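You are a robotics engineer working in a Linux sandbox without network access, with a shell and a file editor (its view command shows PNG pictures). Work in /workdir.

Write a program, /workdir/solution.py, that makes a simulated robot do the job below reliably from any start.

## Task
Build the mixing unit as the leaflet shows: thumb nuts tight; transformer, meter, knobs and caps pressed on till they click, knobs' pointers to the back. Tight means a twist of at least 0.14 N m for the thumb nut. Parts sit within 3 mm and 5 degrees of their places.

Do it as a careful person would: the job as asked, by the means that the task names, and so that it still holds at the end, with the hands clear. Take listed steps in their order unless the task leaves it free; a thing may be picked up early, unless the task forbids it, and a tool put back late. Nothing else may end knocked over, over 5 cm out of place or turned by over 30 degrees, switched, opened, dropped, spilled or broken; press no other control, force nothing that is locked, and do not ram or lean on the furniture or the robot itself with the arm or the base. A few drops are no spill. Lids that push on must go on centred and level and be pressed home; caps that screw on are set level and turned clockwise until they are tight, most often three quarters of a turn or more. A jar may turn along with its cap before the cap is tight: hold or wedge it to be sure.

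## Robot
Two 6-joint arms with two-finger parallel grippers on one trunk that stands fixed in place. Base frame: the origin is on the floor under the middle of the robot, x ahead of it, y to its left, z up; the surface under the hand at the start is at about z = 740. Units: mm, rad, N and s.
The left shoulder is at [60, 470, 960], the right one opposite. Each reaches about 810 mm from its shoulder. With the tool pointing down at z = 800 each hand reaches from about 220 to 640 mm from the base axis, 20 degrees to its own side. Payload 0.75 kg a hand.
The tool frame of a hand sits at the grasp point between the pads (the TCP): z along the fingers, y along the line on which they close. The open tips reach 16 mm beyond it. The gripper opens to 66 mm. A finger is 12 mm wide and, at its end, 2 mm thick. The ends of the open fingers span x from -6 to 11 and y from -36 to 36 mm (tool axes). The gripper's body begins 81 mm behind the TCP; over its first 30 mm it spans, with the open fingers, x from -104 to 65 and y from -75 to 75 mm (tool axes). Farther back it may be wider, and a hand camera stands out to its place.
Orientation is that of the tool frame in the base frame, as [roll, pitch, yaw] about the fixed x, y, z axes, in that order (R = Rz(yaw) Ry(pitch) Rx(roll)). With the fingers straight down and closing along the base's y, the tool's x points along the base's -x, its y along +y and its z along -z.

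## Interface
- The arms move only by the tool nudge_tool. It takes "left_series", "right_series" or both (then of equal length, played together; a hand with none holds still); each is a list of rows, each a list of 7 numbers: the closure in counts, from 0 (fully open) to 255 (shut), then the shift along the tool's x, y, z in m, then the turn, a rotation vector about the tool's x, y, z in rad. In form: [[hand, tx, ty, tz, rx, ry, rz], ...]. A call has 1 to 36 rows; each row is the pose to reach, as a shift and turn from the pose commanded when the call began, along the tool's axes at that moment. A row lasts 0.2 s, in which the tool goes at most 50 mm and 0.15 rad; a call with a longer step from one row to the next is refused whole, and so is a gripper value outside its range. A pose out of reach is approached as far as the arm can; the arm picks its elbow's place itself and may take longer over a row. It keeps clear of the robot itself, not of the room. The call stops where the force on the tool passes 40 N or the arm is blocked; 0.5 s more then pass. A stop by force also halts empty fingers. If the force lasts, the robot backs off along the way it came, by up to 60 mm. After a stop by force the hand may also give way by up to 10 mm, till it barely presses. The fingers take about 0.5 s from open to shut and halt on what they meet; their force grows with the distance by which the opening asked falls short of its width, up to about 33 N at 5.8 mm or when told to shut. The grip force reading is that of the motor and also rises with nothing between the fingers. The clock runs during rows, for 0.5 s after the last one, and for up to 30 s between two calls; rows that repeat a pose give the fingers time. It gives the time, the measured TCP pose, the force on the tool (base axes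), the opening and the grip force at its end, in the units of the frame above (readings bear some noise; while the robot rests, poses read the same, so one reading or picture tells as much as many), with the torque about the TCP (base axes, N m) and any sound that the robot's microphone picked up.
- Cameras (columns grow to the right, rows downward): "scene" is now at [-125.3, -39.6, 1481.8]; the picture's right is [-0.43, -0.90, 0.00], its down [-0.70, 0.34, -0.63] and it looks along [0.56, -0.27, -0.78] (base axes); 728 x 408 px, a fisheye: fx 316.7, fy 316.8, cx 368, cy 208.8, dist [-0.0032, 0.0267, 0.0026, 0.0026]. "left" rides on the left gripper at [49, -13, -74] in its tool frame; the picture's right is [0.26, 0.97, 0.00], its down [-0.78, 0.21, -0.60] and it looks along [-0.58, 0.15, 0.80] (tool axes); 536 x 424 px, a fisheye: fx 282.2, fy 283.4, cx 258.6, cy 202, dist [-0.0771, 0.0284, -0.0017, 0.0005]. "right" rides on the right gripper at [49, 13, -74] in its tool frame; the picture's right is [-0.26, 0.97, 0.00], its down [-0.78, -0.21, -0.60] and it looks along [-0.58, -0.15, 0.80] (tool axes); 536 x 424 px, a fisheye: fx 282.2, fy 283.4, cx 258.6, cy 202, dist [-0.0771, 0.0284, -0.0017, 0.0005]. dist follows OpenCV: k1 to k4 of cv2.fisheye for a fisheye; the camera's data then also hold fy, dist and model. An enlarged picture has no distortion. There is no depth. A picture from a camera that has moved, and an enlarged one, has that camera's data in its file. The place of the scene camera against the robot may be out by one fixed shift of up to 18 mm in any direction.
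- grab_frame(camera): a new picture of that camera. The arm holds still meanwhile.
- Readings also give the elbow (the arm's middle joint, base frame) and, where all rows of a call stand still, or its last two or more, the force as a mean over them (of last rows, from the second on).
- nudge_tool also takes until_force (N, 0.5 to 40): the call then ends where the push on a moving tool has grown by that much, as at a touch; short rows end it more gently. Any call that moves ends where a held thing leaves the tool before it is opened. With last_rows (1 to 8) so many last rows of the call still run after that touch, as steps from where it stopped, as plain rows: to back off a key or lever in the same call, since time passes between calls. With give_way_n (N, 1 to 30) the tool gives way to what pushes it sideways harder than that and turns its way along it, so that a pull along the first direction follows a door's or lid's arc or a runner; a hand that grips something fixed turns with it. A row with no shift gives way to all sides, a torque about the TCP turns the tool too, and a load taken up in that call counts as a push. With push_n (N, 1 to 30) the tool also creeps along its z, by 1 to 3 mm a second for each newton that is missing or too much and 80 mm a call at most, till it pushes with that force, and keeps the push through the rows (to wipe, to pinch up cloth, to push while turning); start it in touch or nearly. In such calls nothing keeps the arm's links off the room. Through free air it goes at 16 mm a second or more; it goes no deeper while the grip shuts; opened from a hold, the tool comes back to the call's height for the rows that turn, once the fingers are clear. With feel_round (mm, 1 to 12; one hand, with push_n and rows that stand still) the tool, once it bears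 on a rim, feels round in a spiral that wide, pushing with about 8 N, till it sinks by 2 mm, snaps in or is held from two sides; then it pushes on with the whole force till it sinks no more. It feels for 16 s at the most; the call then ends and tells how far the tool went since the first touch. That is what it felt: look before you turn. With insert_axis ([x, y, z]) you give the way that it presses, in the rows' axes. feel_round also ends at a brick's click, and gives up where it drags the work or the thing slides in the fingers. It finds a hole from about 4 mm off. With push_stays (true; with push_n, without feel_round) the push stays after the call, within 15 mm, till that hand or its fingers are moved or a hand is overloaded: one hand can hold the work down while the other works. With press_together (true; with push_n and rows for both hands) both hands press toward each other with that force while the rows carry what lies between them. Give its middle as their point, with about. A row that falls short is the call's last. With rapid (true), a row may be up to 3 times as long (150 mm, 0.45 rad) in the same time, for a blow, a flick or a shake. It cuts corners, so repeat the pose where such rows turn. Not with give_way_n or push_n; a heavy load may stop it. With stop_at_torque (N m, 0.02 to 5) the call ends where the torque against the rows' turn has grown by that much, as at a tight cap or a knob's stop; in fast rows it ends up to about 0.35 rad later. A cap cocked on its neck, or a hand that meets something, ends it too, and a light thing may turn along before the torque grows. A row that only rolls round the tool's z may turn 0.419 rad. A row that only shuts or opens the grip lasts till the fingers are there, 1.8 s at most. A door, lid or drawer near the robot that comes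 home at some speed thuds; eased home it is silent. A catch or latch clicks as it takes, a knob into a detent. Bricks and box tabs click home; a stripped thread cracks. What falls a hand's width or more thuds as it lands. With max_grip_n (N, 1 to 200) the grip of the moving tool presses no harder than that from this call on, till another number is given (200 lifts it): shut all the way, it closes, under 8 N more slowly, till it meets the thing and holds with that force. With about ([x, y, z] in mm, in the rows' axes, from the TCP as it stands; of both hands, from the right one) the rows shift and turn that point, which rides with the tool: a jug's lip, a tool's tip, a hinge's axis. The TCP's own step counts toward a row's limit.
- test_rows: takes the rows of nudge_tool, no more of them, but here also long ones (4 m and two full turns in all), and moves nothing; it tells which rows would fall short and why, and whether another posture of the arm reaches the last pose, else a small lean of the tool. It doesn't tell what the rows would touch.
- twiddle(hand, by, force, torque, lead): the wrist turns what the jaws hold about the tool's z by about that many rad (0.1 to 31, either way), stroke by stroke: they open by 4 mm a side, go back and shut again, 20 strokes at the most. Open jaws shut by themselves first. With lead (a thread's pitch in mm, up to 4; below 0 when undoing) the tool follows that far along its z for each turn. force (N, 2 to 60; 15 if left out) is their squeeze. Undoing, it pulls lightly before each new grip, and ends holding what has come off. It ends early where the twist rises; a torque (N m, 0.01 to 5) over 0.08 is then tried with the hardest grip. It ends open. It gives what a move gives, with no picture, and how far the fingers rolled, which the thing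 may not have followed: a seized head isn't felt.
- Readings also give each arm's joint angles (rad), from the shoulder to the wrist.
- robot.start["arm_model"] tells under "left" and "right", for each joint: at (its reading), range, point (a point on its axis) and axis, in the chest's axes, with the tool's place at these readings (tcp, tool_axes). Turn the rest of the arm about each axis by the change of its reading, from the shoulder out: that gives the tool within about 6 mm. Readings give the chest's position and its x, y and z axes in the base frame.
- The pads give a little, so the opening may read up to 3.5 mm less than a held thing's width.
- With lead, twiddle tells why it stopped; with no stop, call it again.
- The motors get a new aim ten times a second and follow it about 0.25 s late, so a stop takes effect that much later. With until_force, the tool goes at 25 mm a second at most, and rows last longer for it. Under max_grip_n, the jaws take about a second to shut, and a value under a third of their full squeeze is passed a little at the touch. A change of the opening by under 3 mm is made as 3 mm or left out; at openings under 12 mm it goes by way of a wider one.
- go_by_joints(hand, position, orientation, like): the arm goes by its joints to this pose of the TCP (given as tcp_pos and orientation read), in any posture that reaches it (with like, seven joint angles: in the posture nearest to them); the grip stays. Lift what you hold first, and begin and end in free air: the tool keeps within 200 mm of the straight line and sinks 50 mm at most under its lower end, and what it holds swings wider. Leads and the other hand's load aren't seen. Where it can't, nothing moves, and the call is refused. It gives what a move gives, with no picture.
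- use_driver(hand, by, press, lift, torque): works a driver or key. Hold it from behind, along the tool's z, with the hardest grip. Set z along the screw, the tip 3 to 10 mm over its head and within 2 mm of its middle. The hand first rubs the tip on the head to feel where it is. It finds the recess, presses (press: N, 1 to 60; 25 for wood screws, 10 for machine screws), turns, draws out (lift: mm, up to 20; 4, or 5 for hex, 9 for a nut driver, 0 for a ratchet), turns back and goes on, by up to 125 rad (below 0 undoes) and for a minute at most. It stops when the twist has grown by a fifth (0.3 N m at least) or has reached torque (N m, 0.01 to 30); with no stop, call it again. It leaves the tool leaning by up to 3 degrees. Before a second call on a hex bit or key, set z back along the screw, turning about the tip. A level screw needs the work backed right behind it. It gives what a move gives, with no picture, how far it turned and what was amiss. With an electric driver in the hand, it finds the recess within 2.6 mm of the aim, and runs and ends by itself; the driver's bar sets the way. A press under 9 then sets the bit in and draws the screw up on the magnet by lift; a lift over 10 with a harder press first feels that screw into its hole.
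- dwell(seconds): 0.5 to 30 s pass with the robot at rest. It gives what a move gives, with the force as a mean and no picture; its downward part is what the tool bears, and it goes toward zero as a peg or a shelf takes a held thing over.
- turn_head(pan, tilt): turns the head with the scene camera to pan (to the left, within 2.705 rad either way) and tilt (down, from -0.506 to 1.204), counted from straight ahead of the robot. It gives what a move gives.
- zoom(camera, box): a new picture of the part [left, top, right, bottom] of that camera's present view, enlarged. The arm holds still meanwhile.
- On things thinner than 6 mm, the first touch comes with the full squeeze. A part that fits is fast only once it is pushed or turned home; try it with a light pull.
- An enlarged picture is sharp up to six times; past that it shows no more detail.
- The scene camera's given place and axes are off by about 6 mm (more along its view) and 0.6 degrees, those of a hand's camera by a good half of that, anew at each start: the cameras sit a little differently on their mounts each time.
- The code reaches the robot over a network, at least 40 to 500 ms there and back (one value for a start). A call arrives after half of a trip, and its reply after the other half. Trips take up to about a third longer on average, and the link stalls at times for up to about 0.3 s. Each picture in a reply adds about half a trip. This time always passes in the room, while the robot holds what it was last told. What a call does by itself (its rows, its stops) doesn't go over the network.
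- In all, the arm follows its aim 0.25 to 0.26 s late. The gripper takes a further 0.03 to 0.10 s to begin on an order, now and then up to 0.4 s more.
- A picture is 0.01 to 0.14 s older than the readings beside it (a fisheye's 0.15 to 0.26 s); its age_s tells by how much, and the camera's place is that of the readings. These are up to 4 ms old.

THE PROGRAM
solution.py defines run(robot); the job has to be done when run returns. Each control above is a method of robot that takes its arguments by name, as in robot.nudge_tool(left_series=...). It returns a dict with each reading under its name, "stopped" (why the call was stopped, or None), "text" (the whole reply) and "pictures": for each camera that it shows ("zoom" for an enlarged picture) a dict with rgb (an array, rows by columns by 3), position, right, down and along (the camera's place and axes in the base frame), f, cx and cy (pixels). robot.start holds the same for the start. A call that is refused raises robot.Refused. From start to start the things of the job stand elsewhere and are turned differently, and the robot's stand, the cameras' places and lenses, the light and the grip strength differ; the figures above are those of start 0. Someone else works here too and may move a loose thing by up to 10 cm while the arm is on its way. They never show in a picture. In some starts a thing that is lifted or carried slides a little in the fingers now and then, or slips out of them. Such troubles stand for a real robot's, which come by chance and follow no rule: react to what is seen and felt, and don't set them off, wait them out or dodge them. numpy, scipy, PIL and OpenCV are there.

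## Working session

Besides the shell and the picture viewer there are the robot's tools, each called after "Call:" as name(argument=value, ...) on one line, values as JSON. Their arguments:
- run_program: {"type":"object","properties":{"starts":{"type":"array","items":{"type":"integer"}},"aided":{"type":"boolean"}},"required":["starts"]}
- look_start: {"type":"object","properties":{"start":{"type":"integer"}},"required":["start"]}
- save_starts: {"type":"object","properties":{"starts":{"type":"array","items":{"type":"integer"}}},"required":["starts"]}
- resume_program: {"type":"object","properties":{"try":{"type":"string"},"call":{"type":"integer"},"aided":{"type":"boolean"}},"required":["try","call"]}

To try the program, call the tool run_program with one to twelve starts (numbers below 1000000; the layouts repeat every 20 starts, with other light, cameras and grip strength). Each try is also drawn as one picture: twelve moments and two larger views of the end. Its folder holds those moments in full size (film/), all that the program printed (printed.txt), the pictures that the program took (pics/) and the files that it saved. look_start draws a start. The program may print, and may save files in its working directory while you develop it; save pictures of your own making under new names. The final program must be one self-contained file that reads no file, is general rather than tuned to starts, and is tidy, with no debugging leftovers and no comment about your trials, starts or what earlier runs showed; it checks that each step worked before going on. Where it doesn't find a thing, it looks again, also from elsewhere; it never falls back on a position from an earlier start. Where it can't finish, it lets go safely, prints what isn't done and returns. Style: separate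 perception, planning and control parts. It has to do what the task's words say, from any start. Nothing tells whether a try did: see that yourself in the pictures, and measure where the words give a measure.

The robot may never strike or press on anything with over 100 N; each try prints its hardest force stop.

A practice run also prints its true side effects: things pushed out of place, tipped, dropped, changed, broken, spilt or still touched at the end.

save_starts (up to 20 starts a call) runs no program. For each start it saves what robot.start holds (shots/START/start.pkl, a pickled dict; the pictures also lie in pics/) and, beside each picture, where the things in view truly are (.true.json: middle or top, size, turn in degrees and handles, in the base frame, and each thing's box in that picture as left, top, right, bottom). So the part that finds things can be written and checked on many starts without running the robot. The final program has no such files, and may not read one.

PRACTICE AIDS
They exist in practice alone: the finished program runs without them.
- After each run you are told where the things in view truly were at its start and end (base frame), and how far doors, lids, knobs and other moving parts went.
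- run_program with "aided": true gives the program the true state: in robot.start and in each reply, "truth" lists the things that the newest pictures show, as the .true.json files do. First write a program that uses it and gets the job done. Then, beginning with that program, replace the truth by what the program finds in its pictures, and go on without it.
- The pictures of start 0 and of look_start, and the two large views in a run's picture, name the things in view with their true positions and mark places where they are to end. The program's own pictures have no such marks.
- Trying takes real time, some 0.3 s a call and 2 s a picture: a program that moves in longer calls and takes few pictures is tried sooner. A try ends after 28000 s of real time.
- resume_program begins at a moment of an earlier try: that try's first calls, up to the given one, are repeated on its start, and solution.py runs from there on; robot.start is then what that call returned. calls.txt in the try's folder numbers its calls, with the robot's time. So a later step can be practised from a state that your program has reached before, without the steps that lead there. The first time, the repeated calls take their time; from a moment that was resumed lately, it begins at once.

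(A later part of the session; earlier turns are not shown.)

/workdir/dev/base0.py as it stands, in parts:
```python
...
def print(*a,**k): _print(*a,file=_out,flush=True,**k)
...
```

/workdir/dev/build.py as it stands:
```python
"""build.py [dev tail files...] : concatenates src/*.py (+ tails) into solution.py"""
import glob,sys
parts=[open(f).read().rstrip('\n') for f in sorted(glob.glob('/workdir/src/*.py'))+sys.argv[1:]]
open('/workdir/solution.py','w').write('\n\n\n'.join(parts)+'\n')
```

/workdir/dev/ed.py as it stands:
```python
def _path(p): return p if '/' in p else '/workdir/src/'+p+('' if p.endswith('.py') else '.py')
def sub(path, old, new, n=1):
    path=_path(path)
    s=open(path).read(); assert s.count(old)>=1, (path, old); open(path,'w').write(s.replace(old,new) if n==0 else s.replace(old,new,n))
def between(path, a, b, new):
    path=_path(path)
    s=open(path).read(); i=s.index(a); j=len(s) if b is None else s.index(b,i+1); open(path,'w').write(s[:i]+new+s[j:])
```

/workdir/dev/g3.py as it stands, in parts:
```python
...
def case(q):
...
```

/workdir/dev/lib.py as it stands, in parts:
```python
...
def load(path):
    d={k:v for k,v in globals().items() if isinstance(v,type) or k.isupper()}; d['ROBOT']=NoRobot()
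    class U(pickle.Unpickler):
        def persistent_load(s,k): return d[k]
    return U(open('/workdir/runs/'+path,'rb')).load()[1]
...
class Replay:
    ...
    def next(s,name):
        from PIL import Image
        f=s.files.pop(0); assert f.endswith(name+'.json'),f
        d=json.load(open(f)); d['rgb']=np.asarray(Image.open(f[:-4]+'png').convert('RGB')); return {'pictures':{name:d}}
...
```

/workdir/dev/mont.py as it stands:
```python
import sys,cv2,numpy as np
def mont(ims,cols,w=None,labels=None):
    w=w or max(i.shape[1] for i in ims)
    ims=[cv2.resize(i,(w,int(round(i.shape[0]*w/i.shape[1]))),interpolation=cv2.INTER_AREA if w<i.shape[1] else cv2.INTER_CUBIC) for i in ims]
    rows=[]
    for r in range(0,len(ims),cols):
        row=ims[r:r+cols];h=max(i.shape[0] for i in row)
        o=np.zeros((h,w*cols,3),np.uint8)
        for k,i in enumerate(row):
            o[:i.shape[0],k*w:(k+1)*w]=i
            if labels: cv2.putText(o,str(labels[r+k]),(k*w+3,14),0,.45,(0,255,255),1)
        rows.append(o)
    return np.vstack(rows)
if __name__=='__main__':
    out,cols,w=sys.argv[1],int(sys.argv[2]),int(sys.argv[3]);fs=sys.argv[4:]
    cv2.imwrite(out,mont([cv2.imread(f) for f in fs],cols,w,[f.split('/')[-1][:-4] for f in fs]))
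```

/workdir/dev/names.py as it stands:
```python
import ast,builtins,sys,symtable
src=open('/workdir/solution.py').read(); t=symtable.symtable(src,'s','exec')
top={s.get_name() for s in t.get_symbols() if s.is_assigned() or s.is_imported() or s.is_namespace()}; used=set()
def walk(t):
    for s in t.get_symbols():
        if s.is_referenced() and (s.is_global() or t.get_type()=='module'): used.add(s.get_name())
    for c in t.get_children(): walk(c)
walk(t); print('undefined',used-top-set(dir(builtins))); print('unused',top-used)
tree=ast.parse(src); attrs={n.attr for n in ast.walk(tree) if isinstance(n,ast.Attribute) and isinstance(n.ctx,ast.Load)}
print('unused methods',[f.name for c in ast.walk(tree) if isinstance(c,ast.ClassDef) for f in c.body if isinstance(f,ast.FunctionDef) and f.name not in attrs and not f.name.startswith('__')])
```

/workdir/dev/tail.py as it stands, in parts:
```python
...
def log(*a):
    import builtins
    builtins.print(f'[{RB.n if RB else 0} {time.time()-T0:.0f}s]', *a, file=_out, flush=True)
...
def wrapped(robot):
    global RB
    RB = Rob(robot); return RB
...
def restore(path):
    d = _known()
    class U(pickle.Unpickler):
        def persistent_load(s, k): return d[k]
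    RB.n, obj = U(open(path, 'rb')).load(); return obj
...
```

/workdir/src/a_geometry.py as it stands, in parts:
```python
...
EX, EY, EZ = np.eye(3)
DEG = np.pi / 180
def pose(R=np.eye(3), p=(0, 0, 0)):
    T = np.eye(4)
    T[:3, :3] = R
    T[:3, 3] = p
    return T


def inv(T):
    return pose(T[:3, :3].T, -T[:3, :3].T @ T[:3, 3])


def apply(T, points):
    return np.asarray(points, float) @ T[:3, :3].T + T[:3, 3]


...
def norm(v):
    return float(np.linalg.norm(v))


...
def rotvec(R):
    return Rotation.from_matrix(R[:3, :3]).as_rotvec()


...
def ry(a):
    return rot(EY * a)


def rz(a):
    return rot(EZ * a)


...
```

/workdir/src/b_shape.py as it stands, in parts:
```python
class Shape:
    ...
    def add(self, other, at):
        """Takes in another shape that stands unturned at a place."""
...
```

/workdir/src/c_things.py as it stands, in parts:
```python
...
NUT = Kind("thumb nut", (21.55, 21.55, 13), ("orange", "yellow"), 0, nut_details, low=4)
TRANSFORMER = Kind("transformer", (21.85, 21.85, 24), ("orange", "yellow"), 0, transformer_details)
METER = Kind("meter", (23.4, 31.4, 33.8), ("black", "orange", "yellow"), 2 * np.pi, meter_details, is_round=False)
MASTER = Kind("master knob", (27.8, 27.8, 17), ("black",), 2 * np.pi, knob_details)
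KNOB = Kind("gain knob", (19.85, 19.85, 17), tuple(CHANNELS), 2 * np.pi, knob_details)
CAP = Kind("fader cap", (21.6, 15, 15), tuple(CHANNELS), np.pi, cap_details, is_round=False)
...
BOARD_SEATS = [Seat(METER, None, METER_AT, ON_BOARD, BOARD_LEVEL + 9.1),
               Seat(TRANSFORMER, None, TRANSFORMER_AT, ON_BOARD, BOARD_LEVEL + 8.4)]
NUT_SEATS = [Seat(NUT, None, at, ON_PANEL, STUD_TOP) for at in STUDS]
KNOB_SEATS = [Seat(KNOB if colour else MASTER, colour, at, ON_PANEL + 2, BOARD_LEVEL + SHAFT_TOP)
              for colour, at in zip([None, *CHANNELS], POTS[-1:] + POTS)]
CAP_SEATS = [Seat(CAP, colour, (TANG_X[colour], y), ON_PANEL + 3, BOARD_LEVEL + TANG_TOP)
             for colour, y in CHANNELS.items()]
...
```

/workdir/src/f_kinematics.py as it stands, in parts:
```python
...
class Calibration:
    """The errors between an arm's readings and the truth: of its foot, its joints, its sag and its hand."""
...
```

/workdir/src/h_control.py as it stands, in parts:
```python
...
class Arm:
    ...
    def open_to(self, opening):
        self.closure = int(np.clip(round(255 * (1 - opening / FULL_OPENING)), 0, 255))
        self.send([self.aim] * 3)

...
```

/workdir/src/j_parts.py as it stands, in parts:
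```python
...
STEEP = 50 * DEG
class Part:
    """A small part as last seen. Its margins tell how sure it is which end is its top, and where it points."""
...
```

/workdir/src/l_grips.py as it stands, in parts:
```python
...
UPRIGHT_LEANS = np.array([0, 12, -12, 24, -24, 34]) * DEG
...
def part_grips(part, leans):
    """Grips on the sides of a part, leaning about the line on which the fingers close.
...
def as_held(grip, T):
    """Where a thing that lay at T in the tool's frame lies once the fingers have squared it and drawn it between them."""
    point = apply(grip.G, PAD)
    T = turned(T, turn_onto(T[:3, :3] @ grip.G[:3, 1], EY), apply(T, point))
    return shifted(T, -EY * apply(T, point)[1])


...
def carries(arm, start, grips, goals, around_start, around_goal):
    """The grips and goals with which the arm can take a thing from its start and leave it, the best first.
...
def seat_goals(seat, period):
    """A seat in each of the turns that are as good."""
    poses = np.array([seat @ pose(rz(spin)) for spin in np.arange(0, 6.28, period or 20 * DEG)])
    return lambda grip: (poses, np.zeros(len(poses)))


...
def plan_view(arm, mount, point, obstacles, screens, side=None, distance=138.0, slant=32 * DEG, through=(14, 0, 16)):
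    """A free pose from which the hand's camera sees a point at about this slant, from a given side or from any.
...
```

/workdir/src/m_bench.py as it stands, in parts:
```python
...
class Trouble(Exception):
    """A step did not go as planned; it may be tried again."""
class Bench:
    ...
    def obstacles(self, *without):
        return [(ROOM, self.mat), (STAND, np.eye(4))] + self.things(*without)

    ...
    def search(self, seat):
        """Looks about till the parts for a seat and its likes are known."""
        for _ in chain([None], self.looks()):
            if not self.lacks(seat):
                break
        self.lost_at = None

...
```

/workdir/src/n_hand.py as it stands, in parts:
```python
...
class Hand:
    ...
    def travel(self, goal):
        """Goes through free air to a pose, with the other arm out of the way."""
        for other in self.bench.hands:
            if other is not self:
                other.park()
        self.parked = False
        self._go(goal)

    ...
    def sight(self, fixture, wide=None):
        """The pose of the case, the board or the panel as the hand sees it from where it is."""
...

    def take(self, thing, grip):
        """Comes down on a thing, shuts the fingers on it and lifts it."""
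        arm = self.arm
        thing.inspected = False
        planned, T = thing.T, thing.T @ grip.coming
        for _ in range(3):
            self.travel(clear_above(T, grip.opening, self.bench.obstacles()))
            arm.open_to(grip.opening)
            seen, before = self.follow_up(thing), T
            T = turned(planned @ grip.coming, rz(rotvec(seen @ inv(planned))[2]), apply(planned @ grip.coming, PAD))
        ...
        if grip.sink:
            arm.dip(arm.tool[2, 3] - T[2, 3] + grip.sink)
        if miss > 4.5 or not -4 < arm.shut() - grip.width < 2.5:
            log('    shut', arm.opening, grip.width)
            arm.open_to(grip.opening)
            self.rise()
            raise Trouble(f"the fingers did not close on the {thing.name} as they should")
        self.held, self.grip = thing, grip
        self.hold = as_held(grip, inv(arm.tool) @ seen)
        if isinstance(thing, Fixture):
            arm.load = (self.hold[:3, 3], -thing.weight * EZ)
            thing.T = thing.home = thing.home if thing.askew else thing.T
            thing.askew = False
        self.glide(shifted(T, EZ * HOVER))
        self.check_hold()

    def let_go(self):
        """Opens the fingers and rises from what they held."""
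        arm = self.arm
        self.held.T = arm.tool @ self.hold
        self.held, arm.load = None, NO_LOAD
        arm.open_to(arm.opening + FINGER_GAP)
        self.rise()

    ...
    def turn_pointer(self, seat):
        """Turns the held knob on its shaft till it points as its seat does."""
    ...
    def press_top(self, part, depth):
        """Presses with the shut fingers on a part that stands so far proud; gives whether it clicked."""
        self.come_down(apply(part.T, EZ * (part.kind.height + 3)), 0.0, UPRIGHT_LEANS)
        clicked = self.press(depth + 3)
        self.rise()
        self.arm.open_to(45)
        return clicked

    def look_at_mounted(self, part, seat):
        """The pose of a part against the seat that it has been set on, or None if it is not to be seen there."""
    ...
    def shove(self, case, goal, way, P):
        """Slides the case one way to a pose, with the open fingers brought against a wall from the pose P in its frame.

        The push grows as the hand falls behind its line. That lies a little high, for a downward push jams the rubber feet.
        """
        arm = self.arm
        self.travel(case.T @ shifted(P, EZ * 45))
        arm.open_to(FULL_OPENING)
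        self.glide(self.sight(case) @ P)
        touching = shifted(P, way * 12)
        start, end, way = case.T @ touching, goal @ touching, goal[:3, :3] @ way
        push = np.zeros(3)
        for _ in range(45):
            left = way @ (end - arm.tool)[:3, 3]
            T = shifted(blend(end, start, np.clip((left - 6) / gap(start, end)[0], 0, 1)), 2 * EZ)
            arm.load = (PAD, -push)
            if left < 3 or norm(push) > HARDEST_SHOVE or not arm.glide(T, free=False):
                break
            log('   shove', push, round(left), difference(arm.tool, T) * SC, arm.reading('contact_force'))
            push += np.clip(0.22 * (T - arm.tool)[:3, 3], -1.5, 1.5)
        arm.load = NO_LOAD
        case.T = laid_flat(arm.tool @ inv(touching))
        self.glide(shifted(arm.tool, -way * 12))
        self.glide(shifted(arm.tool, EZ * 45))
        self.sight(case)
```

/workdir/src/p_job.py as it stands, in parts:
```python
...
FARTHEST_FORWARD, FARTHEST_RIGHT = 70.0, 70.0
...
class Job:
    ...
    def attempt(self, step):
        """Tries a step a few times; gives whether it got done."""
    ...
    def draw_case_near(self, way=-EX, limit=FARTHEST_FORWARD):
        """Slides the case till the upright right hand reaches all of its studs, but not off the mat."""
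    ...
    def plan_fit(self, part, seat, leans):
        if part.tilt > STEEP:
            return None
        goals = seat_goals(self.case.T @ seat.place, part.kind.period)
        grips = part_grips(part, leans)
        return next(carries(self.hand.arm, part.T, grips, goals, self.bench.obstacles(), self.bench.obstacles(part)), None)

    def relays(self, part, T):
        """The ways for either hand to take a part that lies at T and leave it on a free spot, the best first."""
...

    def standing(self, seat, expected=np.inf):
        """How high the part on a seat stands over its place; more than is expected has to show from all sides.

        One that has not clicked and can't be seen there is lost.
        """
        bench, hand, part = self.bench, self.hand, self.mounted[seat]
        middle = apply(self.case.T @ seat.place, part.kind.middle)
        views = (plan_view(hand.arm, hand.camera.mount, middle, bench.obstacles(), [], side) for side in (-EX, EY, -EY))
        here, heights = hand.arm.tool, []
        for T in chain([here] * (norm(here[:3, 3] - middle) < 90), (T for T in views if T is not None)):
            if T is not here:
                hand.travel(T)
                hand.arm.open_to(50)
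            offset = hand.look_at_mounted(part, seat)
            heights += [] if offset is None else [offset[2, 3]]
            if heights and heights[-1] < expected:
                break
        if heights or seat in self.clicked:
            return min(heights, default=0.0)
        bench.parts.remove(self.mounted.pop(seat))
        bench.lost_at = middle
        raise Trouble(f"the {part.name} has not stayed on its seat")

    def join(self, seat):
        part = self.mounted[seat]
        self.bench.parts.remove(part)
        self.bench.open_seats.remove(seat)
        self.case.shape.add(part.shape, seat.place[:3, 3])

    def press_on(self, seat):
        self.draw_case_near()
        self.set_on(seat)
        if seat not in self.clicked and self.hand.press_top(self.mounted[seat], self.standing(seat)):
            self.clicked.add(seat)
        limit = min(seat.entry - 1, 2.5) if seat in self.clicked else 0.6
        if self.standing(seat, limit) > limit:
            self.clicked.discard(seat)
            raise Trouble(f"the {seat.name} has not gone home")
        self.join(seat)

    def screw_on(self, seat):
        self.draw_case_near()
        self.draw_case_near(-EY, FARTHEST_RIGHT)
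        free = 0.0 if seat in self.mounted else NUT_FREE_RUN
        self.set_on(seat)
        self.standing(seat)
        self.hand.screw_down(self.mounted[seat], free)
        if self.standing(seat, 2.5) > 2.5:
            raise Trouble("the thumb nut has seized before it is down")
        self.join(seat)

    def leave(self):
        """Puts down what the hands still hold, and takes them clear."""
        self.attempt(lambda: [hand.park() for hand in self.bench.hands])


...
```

```bash
cd /workdir && grep -E "shove|slid|sight|needs|>>" runs/040_start165/out.txt | cut -c1-135 | sed 's/  */ /g' | awk '!/shove/ || NR%3==0'
```

```text
[325 0s] case needs 36 [-0. -1. -0.]
[332 6s] sight case [0.83] 917 [ 1.34 0.73 0.73 4.27 -2.39 -6.46]
[334 8s] shove [0. 0. 0.] 50 [ 2.35 2.36 2.2 5.34 -1.26 5.7 ] [-3.1, 5.2, 0.1]
[337 16s] shove [-2.84 -3.24 0.67] 39 [ 6.97 6.42 -2.04 0.57 8.23 5.96] [-1.6, 11.1, -0.1]
[340 26s] shove [-4.96 -7.11 3.25] 37 [ 1.52 2.41 -2.17 -18.96 33.4 13.44] [2.5, 10.9, -0.9]
[343 38s] shove [-5.23 -8.63 3.1 ] 25 [ -2.68 -0.92 4.59 -24.19 41.91 18.17] [-2.7, 16.5, 0.1]
[346 51s] shove [-5.43 -9.08 -0.7 ] 8 [ 0.09 1.43 6.07 -25.07 42.17 15.74] [-1.4, 18.3, 6.1]
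[351 60s] sight case [0.83] 911 [ -1.65 -1.09 0.87 3.77 -1.64 -27.31]
[351 60s] case needs 0 [-0. -1. -0.]
[351 60s] slid [-89.72 -34.4 0. ]
[358 66s] sight case [0.76] 913 [-1.04 -0.41 0.14 0.53 -0.28 4.09]
[360 67s] shove [0. 0. 0.] 48 [-1.16 -1.32 -0.7 -6.39 2.23 3.98] [1.9, -0.4, -1.4]
[363 75s] shove [-0.42 2.63 0.2 ] 35 [ 0.62 -6.05 -0.77 -5.66 -2.43 -2.97] [0.6, -4.9, -1.2]
[366 83s] shove [-1.18 6.65 0.42] 35 [ 2.24 -5.91 0.14 5.54 -8.15 -3.68] [1.2, -9.4, -0.9]
[369 91s] shove [-2.65 10.62 0.2 ] 35 [ 3.52 -5.92 0.66 7.87 -14.95 -6.06] [1.5, -14.1, -0.6]
[372 103s] shove [-3.88 13.14 -0.03] 28 [ 0.84 -0.68 1.69 24.11 1.84 -22.84] [2.0, -13.3, -0.3]
[375 114s] shove [-4.17 14.67 -0.39] 17 [ 0.56 0.22 0.15 31.75 9.8 -37.48] [-2.1, -14.5, 0.9]
[380 122s] sight case [0.77] 919 [-4.26 -0.72 0. 0.43 -1.44 1.95]
[380 122s] slid [-0.78 -1.31 0. ]
[384 126s] sight case [0.79] 1116 [-0.27 -0. 0.65 4.78 0.35 2.97]
[387 131s] shove [ 0.34 -0.13 0.09] 52 [-5.71 2.93 -0.59 2.74 7.99 -4.54] [-4.4, 0.5, -1.5]
[390 140s] shove [ 4.07 -2.78 0.42] 52 [-5.92 1.84 -0.74 -2.54 3.75 -4.26] [-9.4, 1.7, -0.5]
[393 151s] shove [ 7.88 -4.34 1.32] 51 [-3.63 2.48 -0.58 -2.94 -8.2 2.88] [-13.3, 1.9, 4.3]
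[396 162s] shove [10.62 -5.01 1.67] 46 [ -3.52 -0.59 -0.35 -16.21 -11.58 16.4 ] [-15.9, 0.6, 2.3]
[399 174s] shove [11.85 -4.58 1.67] 33 [ -3.09 1.8 0.47 -16.43 -17.93 33.17] [-15.8, 0.6, 3.9]
[402 184s] shove [12.41 -4.4 1. ] 18 [ -1.02 -0.28 1.44 -27.11 -14.78 43.3 ] [-14.6, 0.3, 1.0]
[405 194s] shove [13.19 -4.9 0.15] 3 [ 0.34 0.86 0.96 -23.72 -20.07 48.34] [-13.9, 3.0, 3.2]
[408 198s] sight case [0.76] 1114 [ 0.18 -3.36 0.32 3.54 -1.38 4.46]
[408 198s] slid [50.85 -0.15 0. ]
[412 202s] sight case [0.84] 370 [ 0.32 0.35 -0.76 1.72 -5.45 -1.18]
[416 210s] shove [-0.88 0.82 0.27] 33 [ 4.38 -4.59 3.35 5.52 -14.93 -6.83] [8.2, 2.2, 1.1]
[419 221s] shove [-4.46 3.68 -2.02] 32 [ 5.69 -2.82 3.4 16.09 -5.98 0.2 ] [9.8, -1.7, 3.2]
[422 232s] shove [-7.97 5.29 -4.55] 30 [ 5.59 -1.77 4. 34.99 -0.64 3.55] [15.7, -3.7, 3.5]
[425 244s] shove [-11.76 6.26 -7.08] 29 [ 5.31 -0.61 3.26 49.4 10.08 6.98] [18.0, -4.7, 5.4]
[428 258s] shove [-13.57 5.46 -9.34] 19 [ 2.21 2.44 3.53 56.4 9.82 0.38] [18.0, -3.7, 7.8]
[431 272s] shove [-14.13 3.81 -11.73] 4 [ 1.9 2.62 3.84 54.88 12.28 -15.87] [15.6, -2.9, 7.1]
[435 277s] sight case [0.72] 401 [ 2.31 -1.01 0.97 8.58 12.69 -15.36]
[435 277s] slid [19.47 5.79 0. ]
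```

```bash
cd /workdir && python3 - <<'E'
import re,glob
import numpy as np
v=[]
for f in sorted(glob.glob('/workdir/runs/03[67]_start*/out.txt')):
    for l in open(f):
        m=re.search(r'mounted (\w+ gain|master) knob \[(.*?)\] \[(.*?)\]',l)
        if m:
            sc=max(map(float,m.group(2).split(','))); d=[float(x) for x in m.group(3).split()]
            v.append((round(d[5]/17.45,1),sc))
print(sorted(v))
E
cat > /tmp/ed1.py <<'E'
exec(open('/workdir/dev/ed.py').read())
sub('n_hand','''            push += np.clip(0.22 * (T - arm.tool)[:3, 3], -1.5, 1.5)
''','''            push += np.clip(0.22 * (T - arm.tool)[:3, 3], -1.5, 1.5)
            push[2] = max(push[2], -1.0)
''')
sub('n_hand','''    def take(self, thing, grip):
        """Comes down on a thing, shuts the fingers on it and lifts it."""''','''    def grasp(self, thing, grip):
        """Comes down on a thing and shuts the fingers on it; gives the pose that the tool was meant to have for that."""''')
sub('n_hand','''        self.hold = as_held(grip, inv(arm.tool) @ seen)
        if isinstance(thing, Fixture):
            arm.load =''','''        self.hold = as_held(grip, inv(arm.tool) @ seen)
        return T

    def take(self, thing, grip):
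        T = self.grasp(thing, grip)
        if isinstance(thing, Fixture):
            self.arm.load =''')
between('p_job','    def standing','    def join','''    def look_at_seat(self, seat, expected=np.inf):
        """The pose of the part on a seat against its place. That it stands higher than expected has to show from all sides.

        One that has not clicked and can't be seen there is lost.
        """
        bench, hand, part = self.bench, self.hand, self.mounted[seat]
        middle = apply(self.case.T @ seat.place, part.kind.middle)
        views = (plan_view(hand.arm, hand.camera.mount, middle, bench.obstacles(), [], side) for side in (-EX, EY, -EY))
        here, offsets = hand.arm.tool, []
        for T in chain([here] * (norm(here[:3, 3] - middle) < 90), (T for T in views if T is not None)):
            if T is not here:
                hand.travel(T)
                hand.arm.open_to(50)
            offset = hand.look_at_mounted(part, seat)
            offsets += [] if offset is None else [offset]
            if offsets and offsets[-1][2, 3] < expected:
                break
        if offsets or seat in self.clicked:
            return min(offsets, key=lambda offset: offset[2, 3], default=np.eye(4))
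        bench.parts.remove(self.mounted.pop(seat))
        bench.lost_at = middle
        raise Trouble(f"the {part.name} has not stayed on its seat")

    def correct_pointer(self, seat, offset):
        """Turns a knob that sits on its shaft with this offset, if its pointer is not well to the back."""
        hand, knob = self.hand, self.mounted[seat]
        for _ in range(2):
            plan = abs(rotvec(offset)[2]) > 3 * DEG and self.plan_fit(knob, seat, UPRIGHT_LEANS)
            if plan:
                hand.grasp(knob, plan.grip)
                try:
                    hand.turn_pointer(hand.sight(self.case) @ seat.place)
                finally:
                    hand.let_go()
                offset = self.look_at_seat(seat)
        if abs(rotvec(offset)[2]) > 5 * DEG:
            raise Trouble(f"the {seat.name} does not point to the back")

''')
between('p_job','        if seat not in self.clicked and self.hand.press_top','        self.join(seat)','''        if seat not in self.clicked and self.hand.press_top(self.mounted[seat], self.look_at_seat(seat)[2, 3]):
            self.clicked.add(seat)
        limit = min(seat.entry - 1, 2.5) if seat in self.clicked else 0.6
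        offset = self.look_at_seat(seat, limit)
        if offset[2, 3] > limit:
            self.clicked.discard(seat)
            raise Trouble(f"the {seat.name} has not gone home")
        if seat in KNOB_SEATS:
            self.correct_pointer(seat, offset)
''')
sub('p_job','        self.standing(seat)\n','        self.look_at_seat(seat)\n')
sub('p_job','if self.standing(seat, 2.5) > 2.5:','if self.look_at_seat(seat, 2.5)[2, 3] > 2.5:')
E
python3 /tmp/ed1.py; cat > dev/e20.py <<'E'
# resume from a checkpoint: knobs set on with a wrong pointer
_real = Hand.enter_part
_errs = [9, -14, 5, -5, 30]
def _enter(self, seat, place):
    _real(self, seat, place @ pose(rz(_errs.pop(0) * DEG)))
Hand.enter_part = _enter
def run(robot):
    robot = wrapped(robot)
    job = restore('/workdir/runs/037_start165/s5.ck')
    job.draw_case_near(-EY, FARTHEST_RIGHT); log('slid', job.slid)
    steps = job.steps()
    for k in range(10, 15):
        log('STEP', k, steps[k][0])
        if not job.attempt(steps[k][1]): break
    job.leave()
    log('END', job.slid)
E
python3 dev/build.py dev/tail.py dev/e20.py; python3 dev/names.py; grep -n "standing" src/*.py
```

```text
[(-0.9, 0.91), (-0.8, 0.87), (-0.8, 0.89), (-0.5, 0.88), (-0.5, 0.89), (-0.5, 0.93), (-0.4, 0.85), (-0.4, 0.9), (-0.4, 0.92), (-0.4, 0.93), (-0.3, 0.93), (-0.3, 0.95), (-0.2, 0.88), (-0.2, 0.89), (-0.2, 0.92), (-0.2, 0.93), (-0.2, 0.93), (-0.1, 0.87), (-0.1, 0.92), (-0.1, 0.92), (-0.1, 0.92), (-0.0, 0.88), (0.1, 0.88), (0.1, 0.93), (0.2, 0.91), (0.2, 0.92), (0.2, 0.94), (0.2, 0.96), (0.3, 0.88), (0.3, 0.93), (0.3, 0.94), (0.6, 0.83), (0.7, 0.88), (1.0, 0.81), (1.0, 0.85), (1.2, 0.89), (1.3, 0.93)]
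undefined set()
unused {'truth', 'GAIN_X', 'resumed', 'traceback', 'io', 'run', 'sys', 'plain', 'dump'}
unused methods ['persistent_id', 'persistent_load']
```

Call:
resume_program(try="037_start165", call=325, aided=true)

```text
start 165: the program crashed; ended at 709 s after 86 calls; force stops 0; side effects: none; picture: runs/041_start165/film.png
truly, at the start (base frame, mm): circuit board middle [584.0, 107.0, 771.0], turned -90.0 degrees; mixing unit panel middle [579.0, -498.0, 766.0], turned -90.0 degrees; copper transformer middle [385.0, 194.0, 760.0], turned 180.0 degrees; level meter middle [435.0, 218.0, 760.0], turned -9.0 degrees; gain knob middle [446.0, -540.0, 756.0], turned 177.0 degrees; fader cap middle [457.0, -504.0, 755.0], turned -122.0 degrees; thumb nut middle [391.0, 238.0, 754.0], turned 170.0 degrees; gain knob middle [453.0, -400.0, 756.0], turned 80.0 degrees; fader cap middle [401.0, -652.0, 747.0], turned 51.0 degrees; thumb nut middle [380.0, 29.0, 754.0], turned -28.0 degrees; gain knob middle [352.0, -625.0, 756.0], turned -73.0 degrees; fader cap middle [398.0, -438.0, 755.0], turned -86.0 degrees; thumb nut middle [351.0, 233.0, 754.0], turned -6.0 degrees; gain knob middle [343.0, -565.0, 756.0], turned -171.0 degrees; fader cap middle [377.0, -490.0, 755.0], turned -14.0 degrees; thumb nut middle [350.0, 75.0, 754.0], turned -57.0 degrees
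truly, at the end (base frame, mm): circuit board middle [427.0, -234.0, 783.0], turned -90.0 degrees; mixing unit panel middle [428.0, -233.0, 809.0], turned -90.0 degrees; level meter middle [455.0, -308.0, 779.0], turned -90.0 degrees; gain knob middle [446.0, -540.0, 756.0], turned 177.0 degrees; fader cap middle [457.0, -504.0, 755.0], turned -122.0 degrees; thumb nut middle [391.0, 238.0, 754.0], turned 170.0 degrees; gain knob middle [453.0, -400.0, 756.0], turned 80.0 degrees; thumb nut middle [380.0, 29.0, 754.0], turned -28.0 degrees; gain knob middle [352.0, -625.0, 756.0], turned -73.0 degrees; fader cap middle [398.0, -438.0, 755.0], turned -86.0 degrees; thumb nut middle [351.0, 233.0, 754.0], turned -6.0 degrees; gain knob middle [343.0, -565.0, 756.0], turned -171.0 degrees; fader cap middle [377.0, -490.0, 755.0], turned -14.0 degrees; thumb nut middle [350.0, 75.0, 754.0], turned -57.0 degrees; master knob middle [387.0, -308.0, 804.0], turned -89.0 degrees; mixing unit case middle [427.0, -234.0, 776.0], turned -90.0 degrees
truly, parts that move: teal mailer front wall turns from 90 (shut) to 0 (open) degrees: 0 at the start, 0 to 0 on the way, 0 at the end; teal mailer right front ear turns from 90 (shut) to 0 (open) degrees: -0 at the start, -0 to -0 on the way, -0 at the end
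Traceback (most recent call last):
  File "solution.py", line 3057, in run
    if not job.attempt(steps[k][1]): break
           ~~~~~~~~~~~^^^^^^^^^^^^^
  File "solution.py", line 2728, in attempt
    step()
    ~~~~^^
  File "solution.py", line 2948, in press_on
    self.join(seat)
    ~~~~~~~~~^^^^^^
  File "solution.py", line 2933, in join
    self.bench.open_seats.remove(seat)
    ~~~~~~~~~~~~~~~~~~~~~~~~~~~~^^^^^^
ValueError: list.remove(x): x not in list
```

```bash
cd /workdir && grep -E "STEP|TROUBLE|pointer|mounted|  view|>>" runs/041_start165/out.txt | cut -c1-200 | sed 's/  */ /g'; cat runs/041_start165/printed.txt | tail
```

```text
[350 54s] STEP 10 the master knob at [-40. -74.]
[354 58s] view left ('master knob', 0.95, 176, array([478.5, -26.3, 756.9]), 0, 123, 37)
[384 98s] pointer -0.5
[386 106s] >> nudge_tool heard: snap
[391 111s] mounted master knob [0.81, 0.81, 0.27] [ -0.42 -0.95 0.28 -1.73 9.55 155.73] [([387.0, -308.0, 804.0], [796.0, 813.0], -81.0, 0)]
[403 126s] pointer 8.5
[407 133s] pointer 1.3
[411 137s] mounted master knob [0.87, 0.87, 0.86] [-0.76 0.18 0.49 -5.86 0.16 22.56] [([387.0, -308.0, 804.0], [796.0, 813.0], -89.0, 0)]
  File "solution.py", line 2728, in attempt
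    step()
    ~~~~^^
  File "solution.py", line 2948, in press_on
    self.join(seat)
    ~~~~~~~~~^^^^^^
  File "solution.py", line 2933, in join
    self.bench.open_seats.remove(seat)
    ~~~~~~~~~~~~~~~~~~~~~~~~~~~~^^^^^^
ValueError: list.remove(x): x not in list
```

```bash
cd /workdir && cat >> dev/tail.py <<'E'
_restore = restore
def restore(path):
    job = _restore(path)
    seats = BOARD_SEATS + NUT_SEATS + KNOB_SEATS + CAP_SEATS
    same = lambda s: next(o for o in seats if o.name == s.name and np.allclose(o.place, s.place))
    job.bench.open_seats = [same(s) for s in job.bench.open_seats]
    job.mounted = {same(s): p for s, p in job.mounted.items()}
    job.clicked = {same(s) for s in job.clicked}
    return job
E
cat > dev/r15.py <<'E'
exec(open('/workdir/dev/lib.py').read())
import itertools
KN={'thumb nut':NUT,'copper transformer':TRANSFORMER,'level meter':METER,'master knob':MASTER,'gain knob':KNOB,'fader cap':CAP}
for n in map(int,sys.argv[1:]):
    things={}
    for f in glob.glob(f'/workdir/shots/{n}/pics/*true.json')+glob.glob(f'/workdir/shots/{n}/*true.json'):
        d=json.load(open(f)); d=d if isinstance(d,list) else d.get('things',d)
        for t in d: things[(t['name'],tuple(t['centre']))]=t
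    things=list(things.values())
    j=load('037_start165/s5.ck'); b=j.bench
    bd=[t for t in things if t['name']=='circuit board'][0]['centre']
    M=np.array([bd[0]-76,bd[1]-304,748.]); b.mat=pose(p=M); b.case.T=pose(p=M+(max(-70,min(11,435-M[0])),-1,0))
    for h in b.hands: h.arm.calibration=Calibration(h.arm.linkage)
    small=[t for t in things if t['name'] in KN]
    def mk(t,az):
        k=KN[t['name']]; R=rz(az)@ry(t['tilt']*DEG) if t['tilt']>3 else rz((t['yaw']+90)*DEG)
        return Part(k,'red',pose(R,np.array(t['centre'])+EZ*(k.middle[2]-k.height/2)*R[2,2]-R@k.middle))
    b.parts=[mk(t,0) for t in small]; out=[]
    for i,t in enumerate(small):
        seat=[s for s in BOARD_SEATS+NUT_SEATS+KNOB_SEATS+CAP_SEATS if s.kind is KN[t['name']]][0]
        res=[]
        for az in (np.arange(0,360,45) if t['tilt']>3 else [0]):
            p=b.parts[i]=mk(t,az*DEG)
            if p.tilt<STEEP and next(carries(b.right.arm,p.T,part_grips(p,UPRIGHT_LEANS[:3]),seat_goals(pose(p=(400,-300,800)),p.kind.period),b.obstacles(),b.obstacles(p)),None): continue
            pl=next(j.relays(p,p.T),None)
            res.append(pl and round(float(pl.cost),1))
        if any(r is None or r>4.5 for r in res): out.append((t['name'],t['centre'][:2],t['tilt'],t['yaw'],res))
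    print(n,len(small),out,flush=True)
E
(python3 dev/r15.py 0 1 2 3 4 5 6 7 8 9 > /tmp/a.txt 2>&1 & python3 dev/r15.py 10 11 12 13 14 15 16 17 18 19 > /tmp/b.txt 2>&1; wait); cat /tmp/a.txt /tmp/b.txt
```

```text
0 14 [('level meter', [297.0, 103.0], 112, -176.0, [5.0, 5.1, 4.7, 4.7, 4.8, 4.8, 4.7, 4.7])]
1 14 [('copper transformer', [443.0, 221.0], 90, 2.0, [5.5, 5.2, 5.6, 5.1, 3.1, 3.0, 2.9, 3.0]), ('level meter', [358.0, 116.0], 90, 151.0, [2.5, 2.4, 2.5, 4.6, 2.5, 2.6, 2.4, 2.6]), ('thumb nut', [389.0, 204.0], 90, -175.0, [5.4, 5.3, 4.9, 6.0, 4.7, 3.8, 2.7, 3.7]), ('gain knob', [273.0, -499.0], 90, -97.0, [2.2, 5.0, 4.8, 5.1, 4.3, 5.3, 4.8, 3.0])]
2 14 [('level meter', [452.0, 191.0], 90, 114.0, [3.5, 5.9, 6.0, 6.1, 3.6, 3.2, 3.1, 3.4]), ('fader cap', [321.0, -633.0], 90, -160.0, [2.9, 3.3, 3.4, 4.9, 4.6, 3.0, 2.9, 2.9])]
3 14 [('copper transformer', [350.0, 260.0], 90, -1.0, [5.2, 5.0, 3.2, 4.9, 5.3, 3.2, 2.9, 2.8])]
4 14 [('copper transformer', [270.0, 151.0], 90, -92.0, [2.6, 2.7, 5.3, 5.1, 4.8, 5.2, 5.3, 2.6]), ('level meter', [366.0, 105.0], 90, 146.0, [2.5, 2.4, 2.4, 4.6, 2.4, 2.4, 2.4, 2.6])]
5 14 [('level meter', [435.0, 218.0], 90, -9.0, [3.3, 5.8, 5.7, 3.3, 3.7, 3.3, 3.5, 3.3])]
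6 14 [('level meter', [445.0, 99.0], 107, -153.0, [5.1, 5.3, 5.5, 5.4, 3.8, 3.8, 3.8, 5.1]), ('thumb nut', [510.0, 103.0], 90, 178.0, [6.9, 6.4, 5.5, 7.7, 7.0, 4.2, 5.5, 7.7])]
7 14 [('level meter', [339.0, 137.0], 90, -114.0, [2.5, 4.7, 2.9, 4.6, 2.5, 2.5, 2.5, 2.5]), ('thumb nut', [341.0, -411.0], 0, 171.0, [None])]
8 14 []
9 14 [('level meter', [291.0, 208.0], 90, -108.0, [3.3, 5.8, 3.1, 5.5, 5.5, 5.6, 3.3, 3.1])]
10 14 [('level meter', [403.0, 236.0], 90, 177.0, [2.9, 5.1, 5.1, 5.1, 3.3, 2.9, 2.9, 2.8])]
11 14 [('gain knob', [265.0, -655.0], 86, -174.0, [2.4, 2.6, 3.4, 4.7, 4.6, 4.7, 2.6, 2.4]), ('thumb nut', [300.0, 259.0], 90, 8.0, [5.2, 5.2, 4.8, 5.2, 5.2, 5.2, 2.9, 2.9])]
12 14 [('level meter', [445.0, 100.0], 76, -35.0, [4.9, 5.2, 5.1, 5.1, 2.1, 2.0, 2.2, 2.9]), ('thumb nut', [359.0, 104.0], 90, 169.0, [4.8, 4.9, 4.4, 5.1, 3.7, 3.8, 2.4, 3.3])]
13 14 []
14 14 [('level meter', [457.0, -31.0], 90, 72.0, [4.5, 4.7, 2.3, 2.1, 2.1, 2.1, 2.1, 2.2])]
15 14 [('level meter', [341.0, 338.0], 90, 75.0, [5.3, 5.4, 5.3, 3.4, 5.6, 3.2, 3.1, 3.1]), ('thumb nut', [440.0, 303.0], 90, -3.0, [5.7, 6.0, 5.2, 6.3, 5.7, 4.1, 3.1, 4.0])]
16 14 [('level meter', [478.0, 189.0], 90, -9.0, [5.5, 5.5, 5.6, 5.6, 3.3, 3.0, 2.9, 5.5]), ('fader cap', [323.0, -554.0], 90, -36.0, [2.6, 5.0, 5.1, 5.0, 4.4, 3.0, 3.5, 3.4]), ('fader cap', [377.0, -707.0], 90, -113.0, [2.9, 3.0, 3.0, 4.7, 3.2, 2.9, 2.9, 2.9])]
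17 14 []
18 14 [('thumb nut', [325.0, 204.0], 90, 173.0, [4.5, 5.7, 2.9, 5.6, 5.7, 5.8, 3.0, 3.8]), ('thumb nut', [468.0, 203.0], 90, -2.0, [5.9, 6.1, 5.6, 6.7, 5.9, 3.8, 2.9, 6.7])]
19 14 [('level meter', [312.0, 249.0], 109, 160.0, [4.7, 5.4, 3.8, 5.4, 5.4, 5.3, 4.6, 5.3]), ('gain knob', [267.0, -516.0], 90, -92.0, [2.4, 2.4, 3.5, 4.6, 4.8, 4.6, 3.4, 2.4])]
```

```bash
cd /workdir && python3 dev/build.py dev/tail.py dev/e19.py && python3 dev/names.py && mkdir -p backup/src_1310 && cp src/*.py backup/src_1310/ && du -sh runs && df -h /workdir | tail -1
```

```text
undefined set()
unused {'truth', 'dump', 'traceback', 'io', 'GAIN_X', 'resumed', 'sys', 'plain', 'run'}
unused methods ['persistent_id', 'persistent_load']
5.5G	runs
/dev/vda        252G  7.2G   74G   9% /
```

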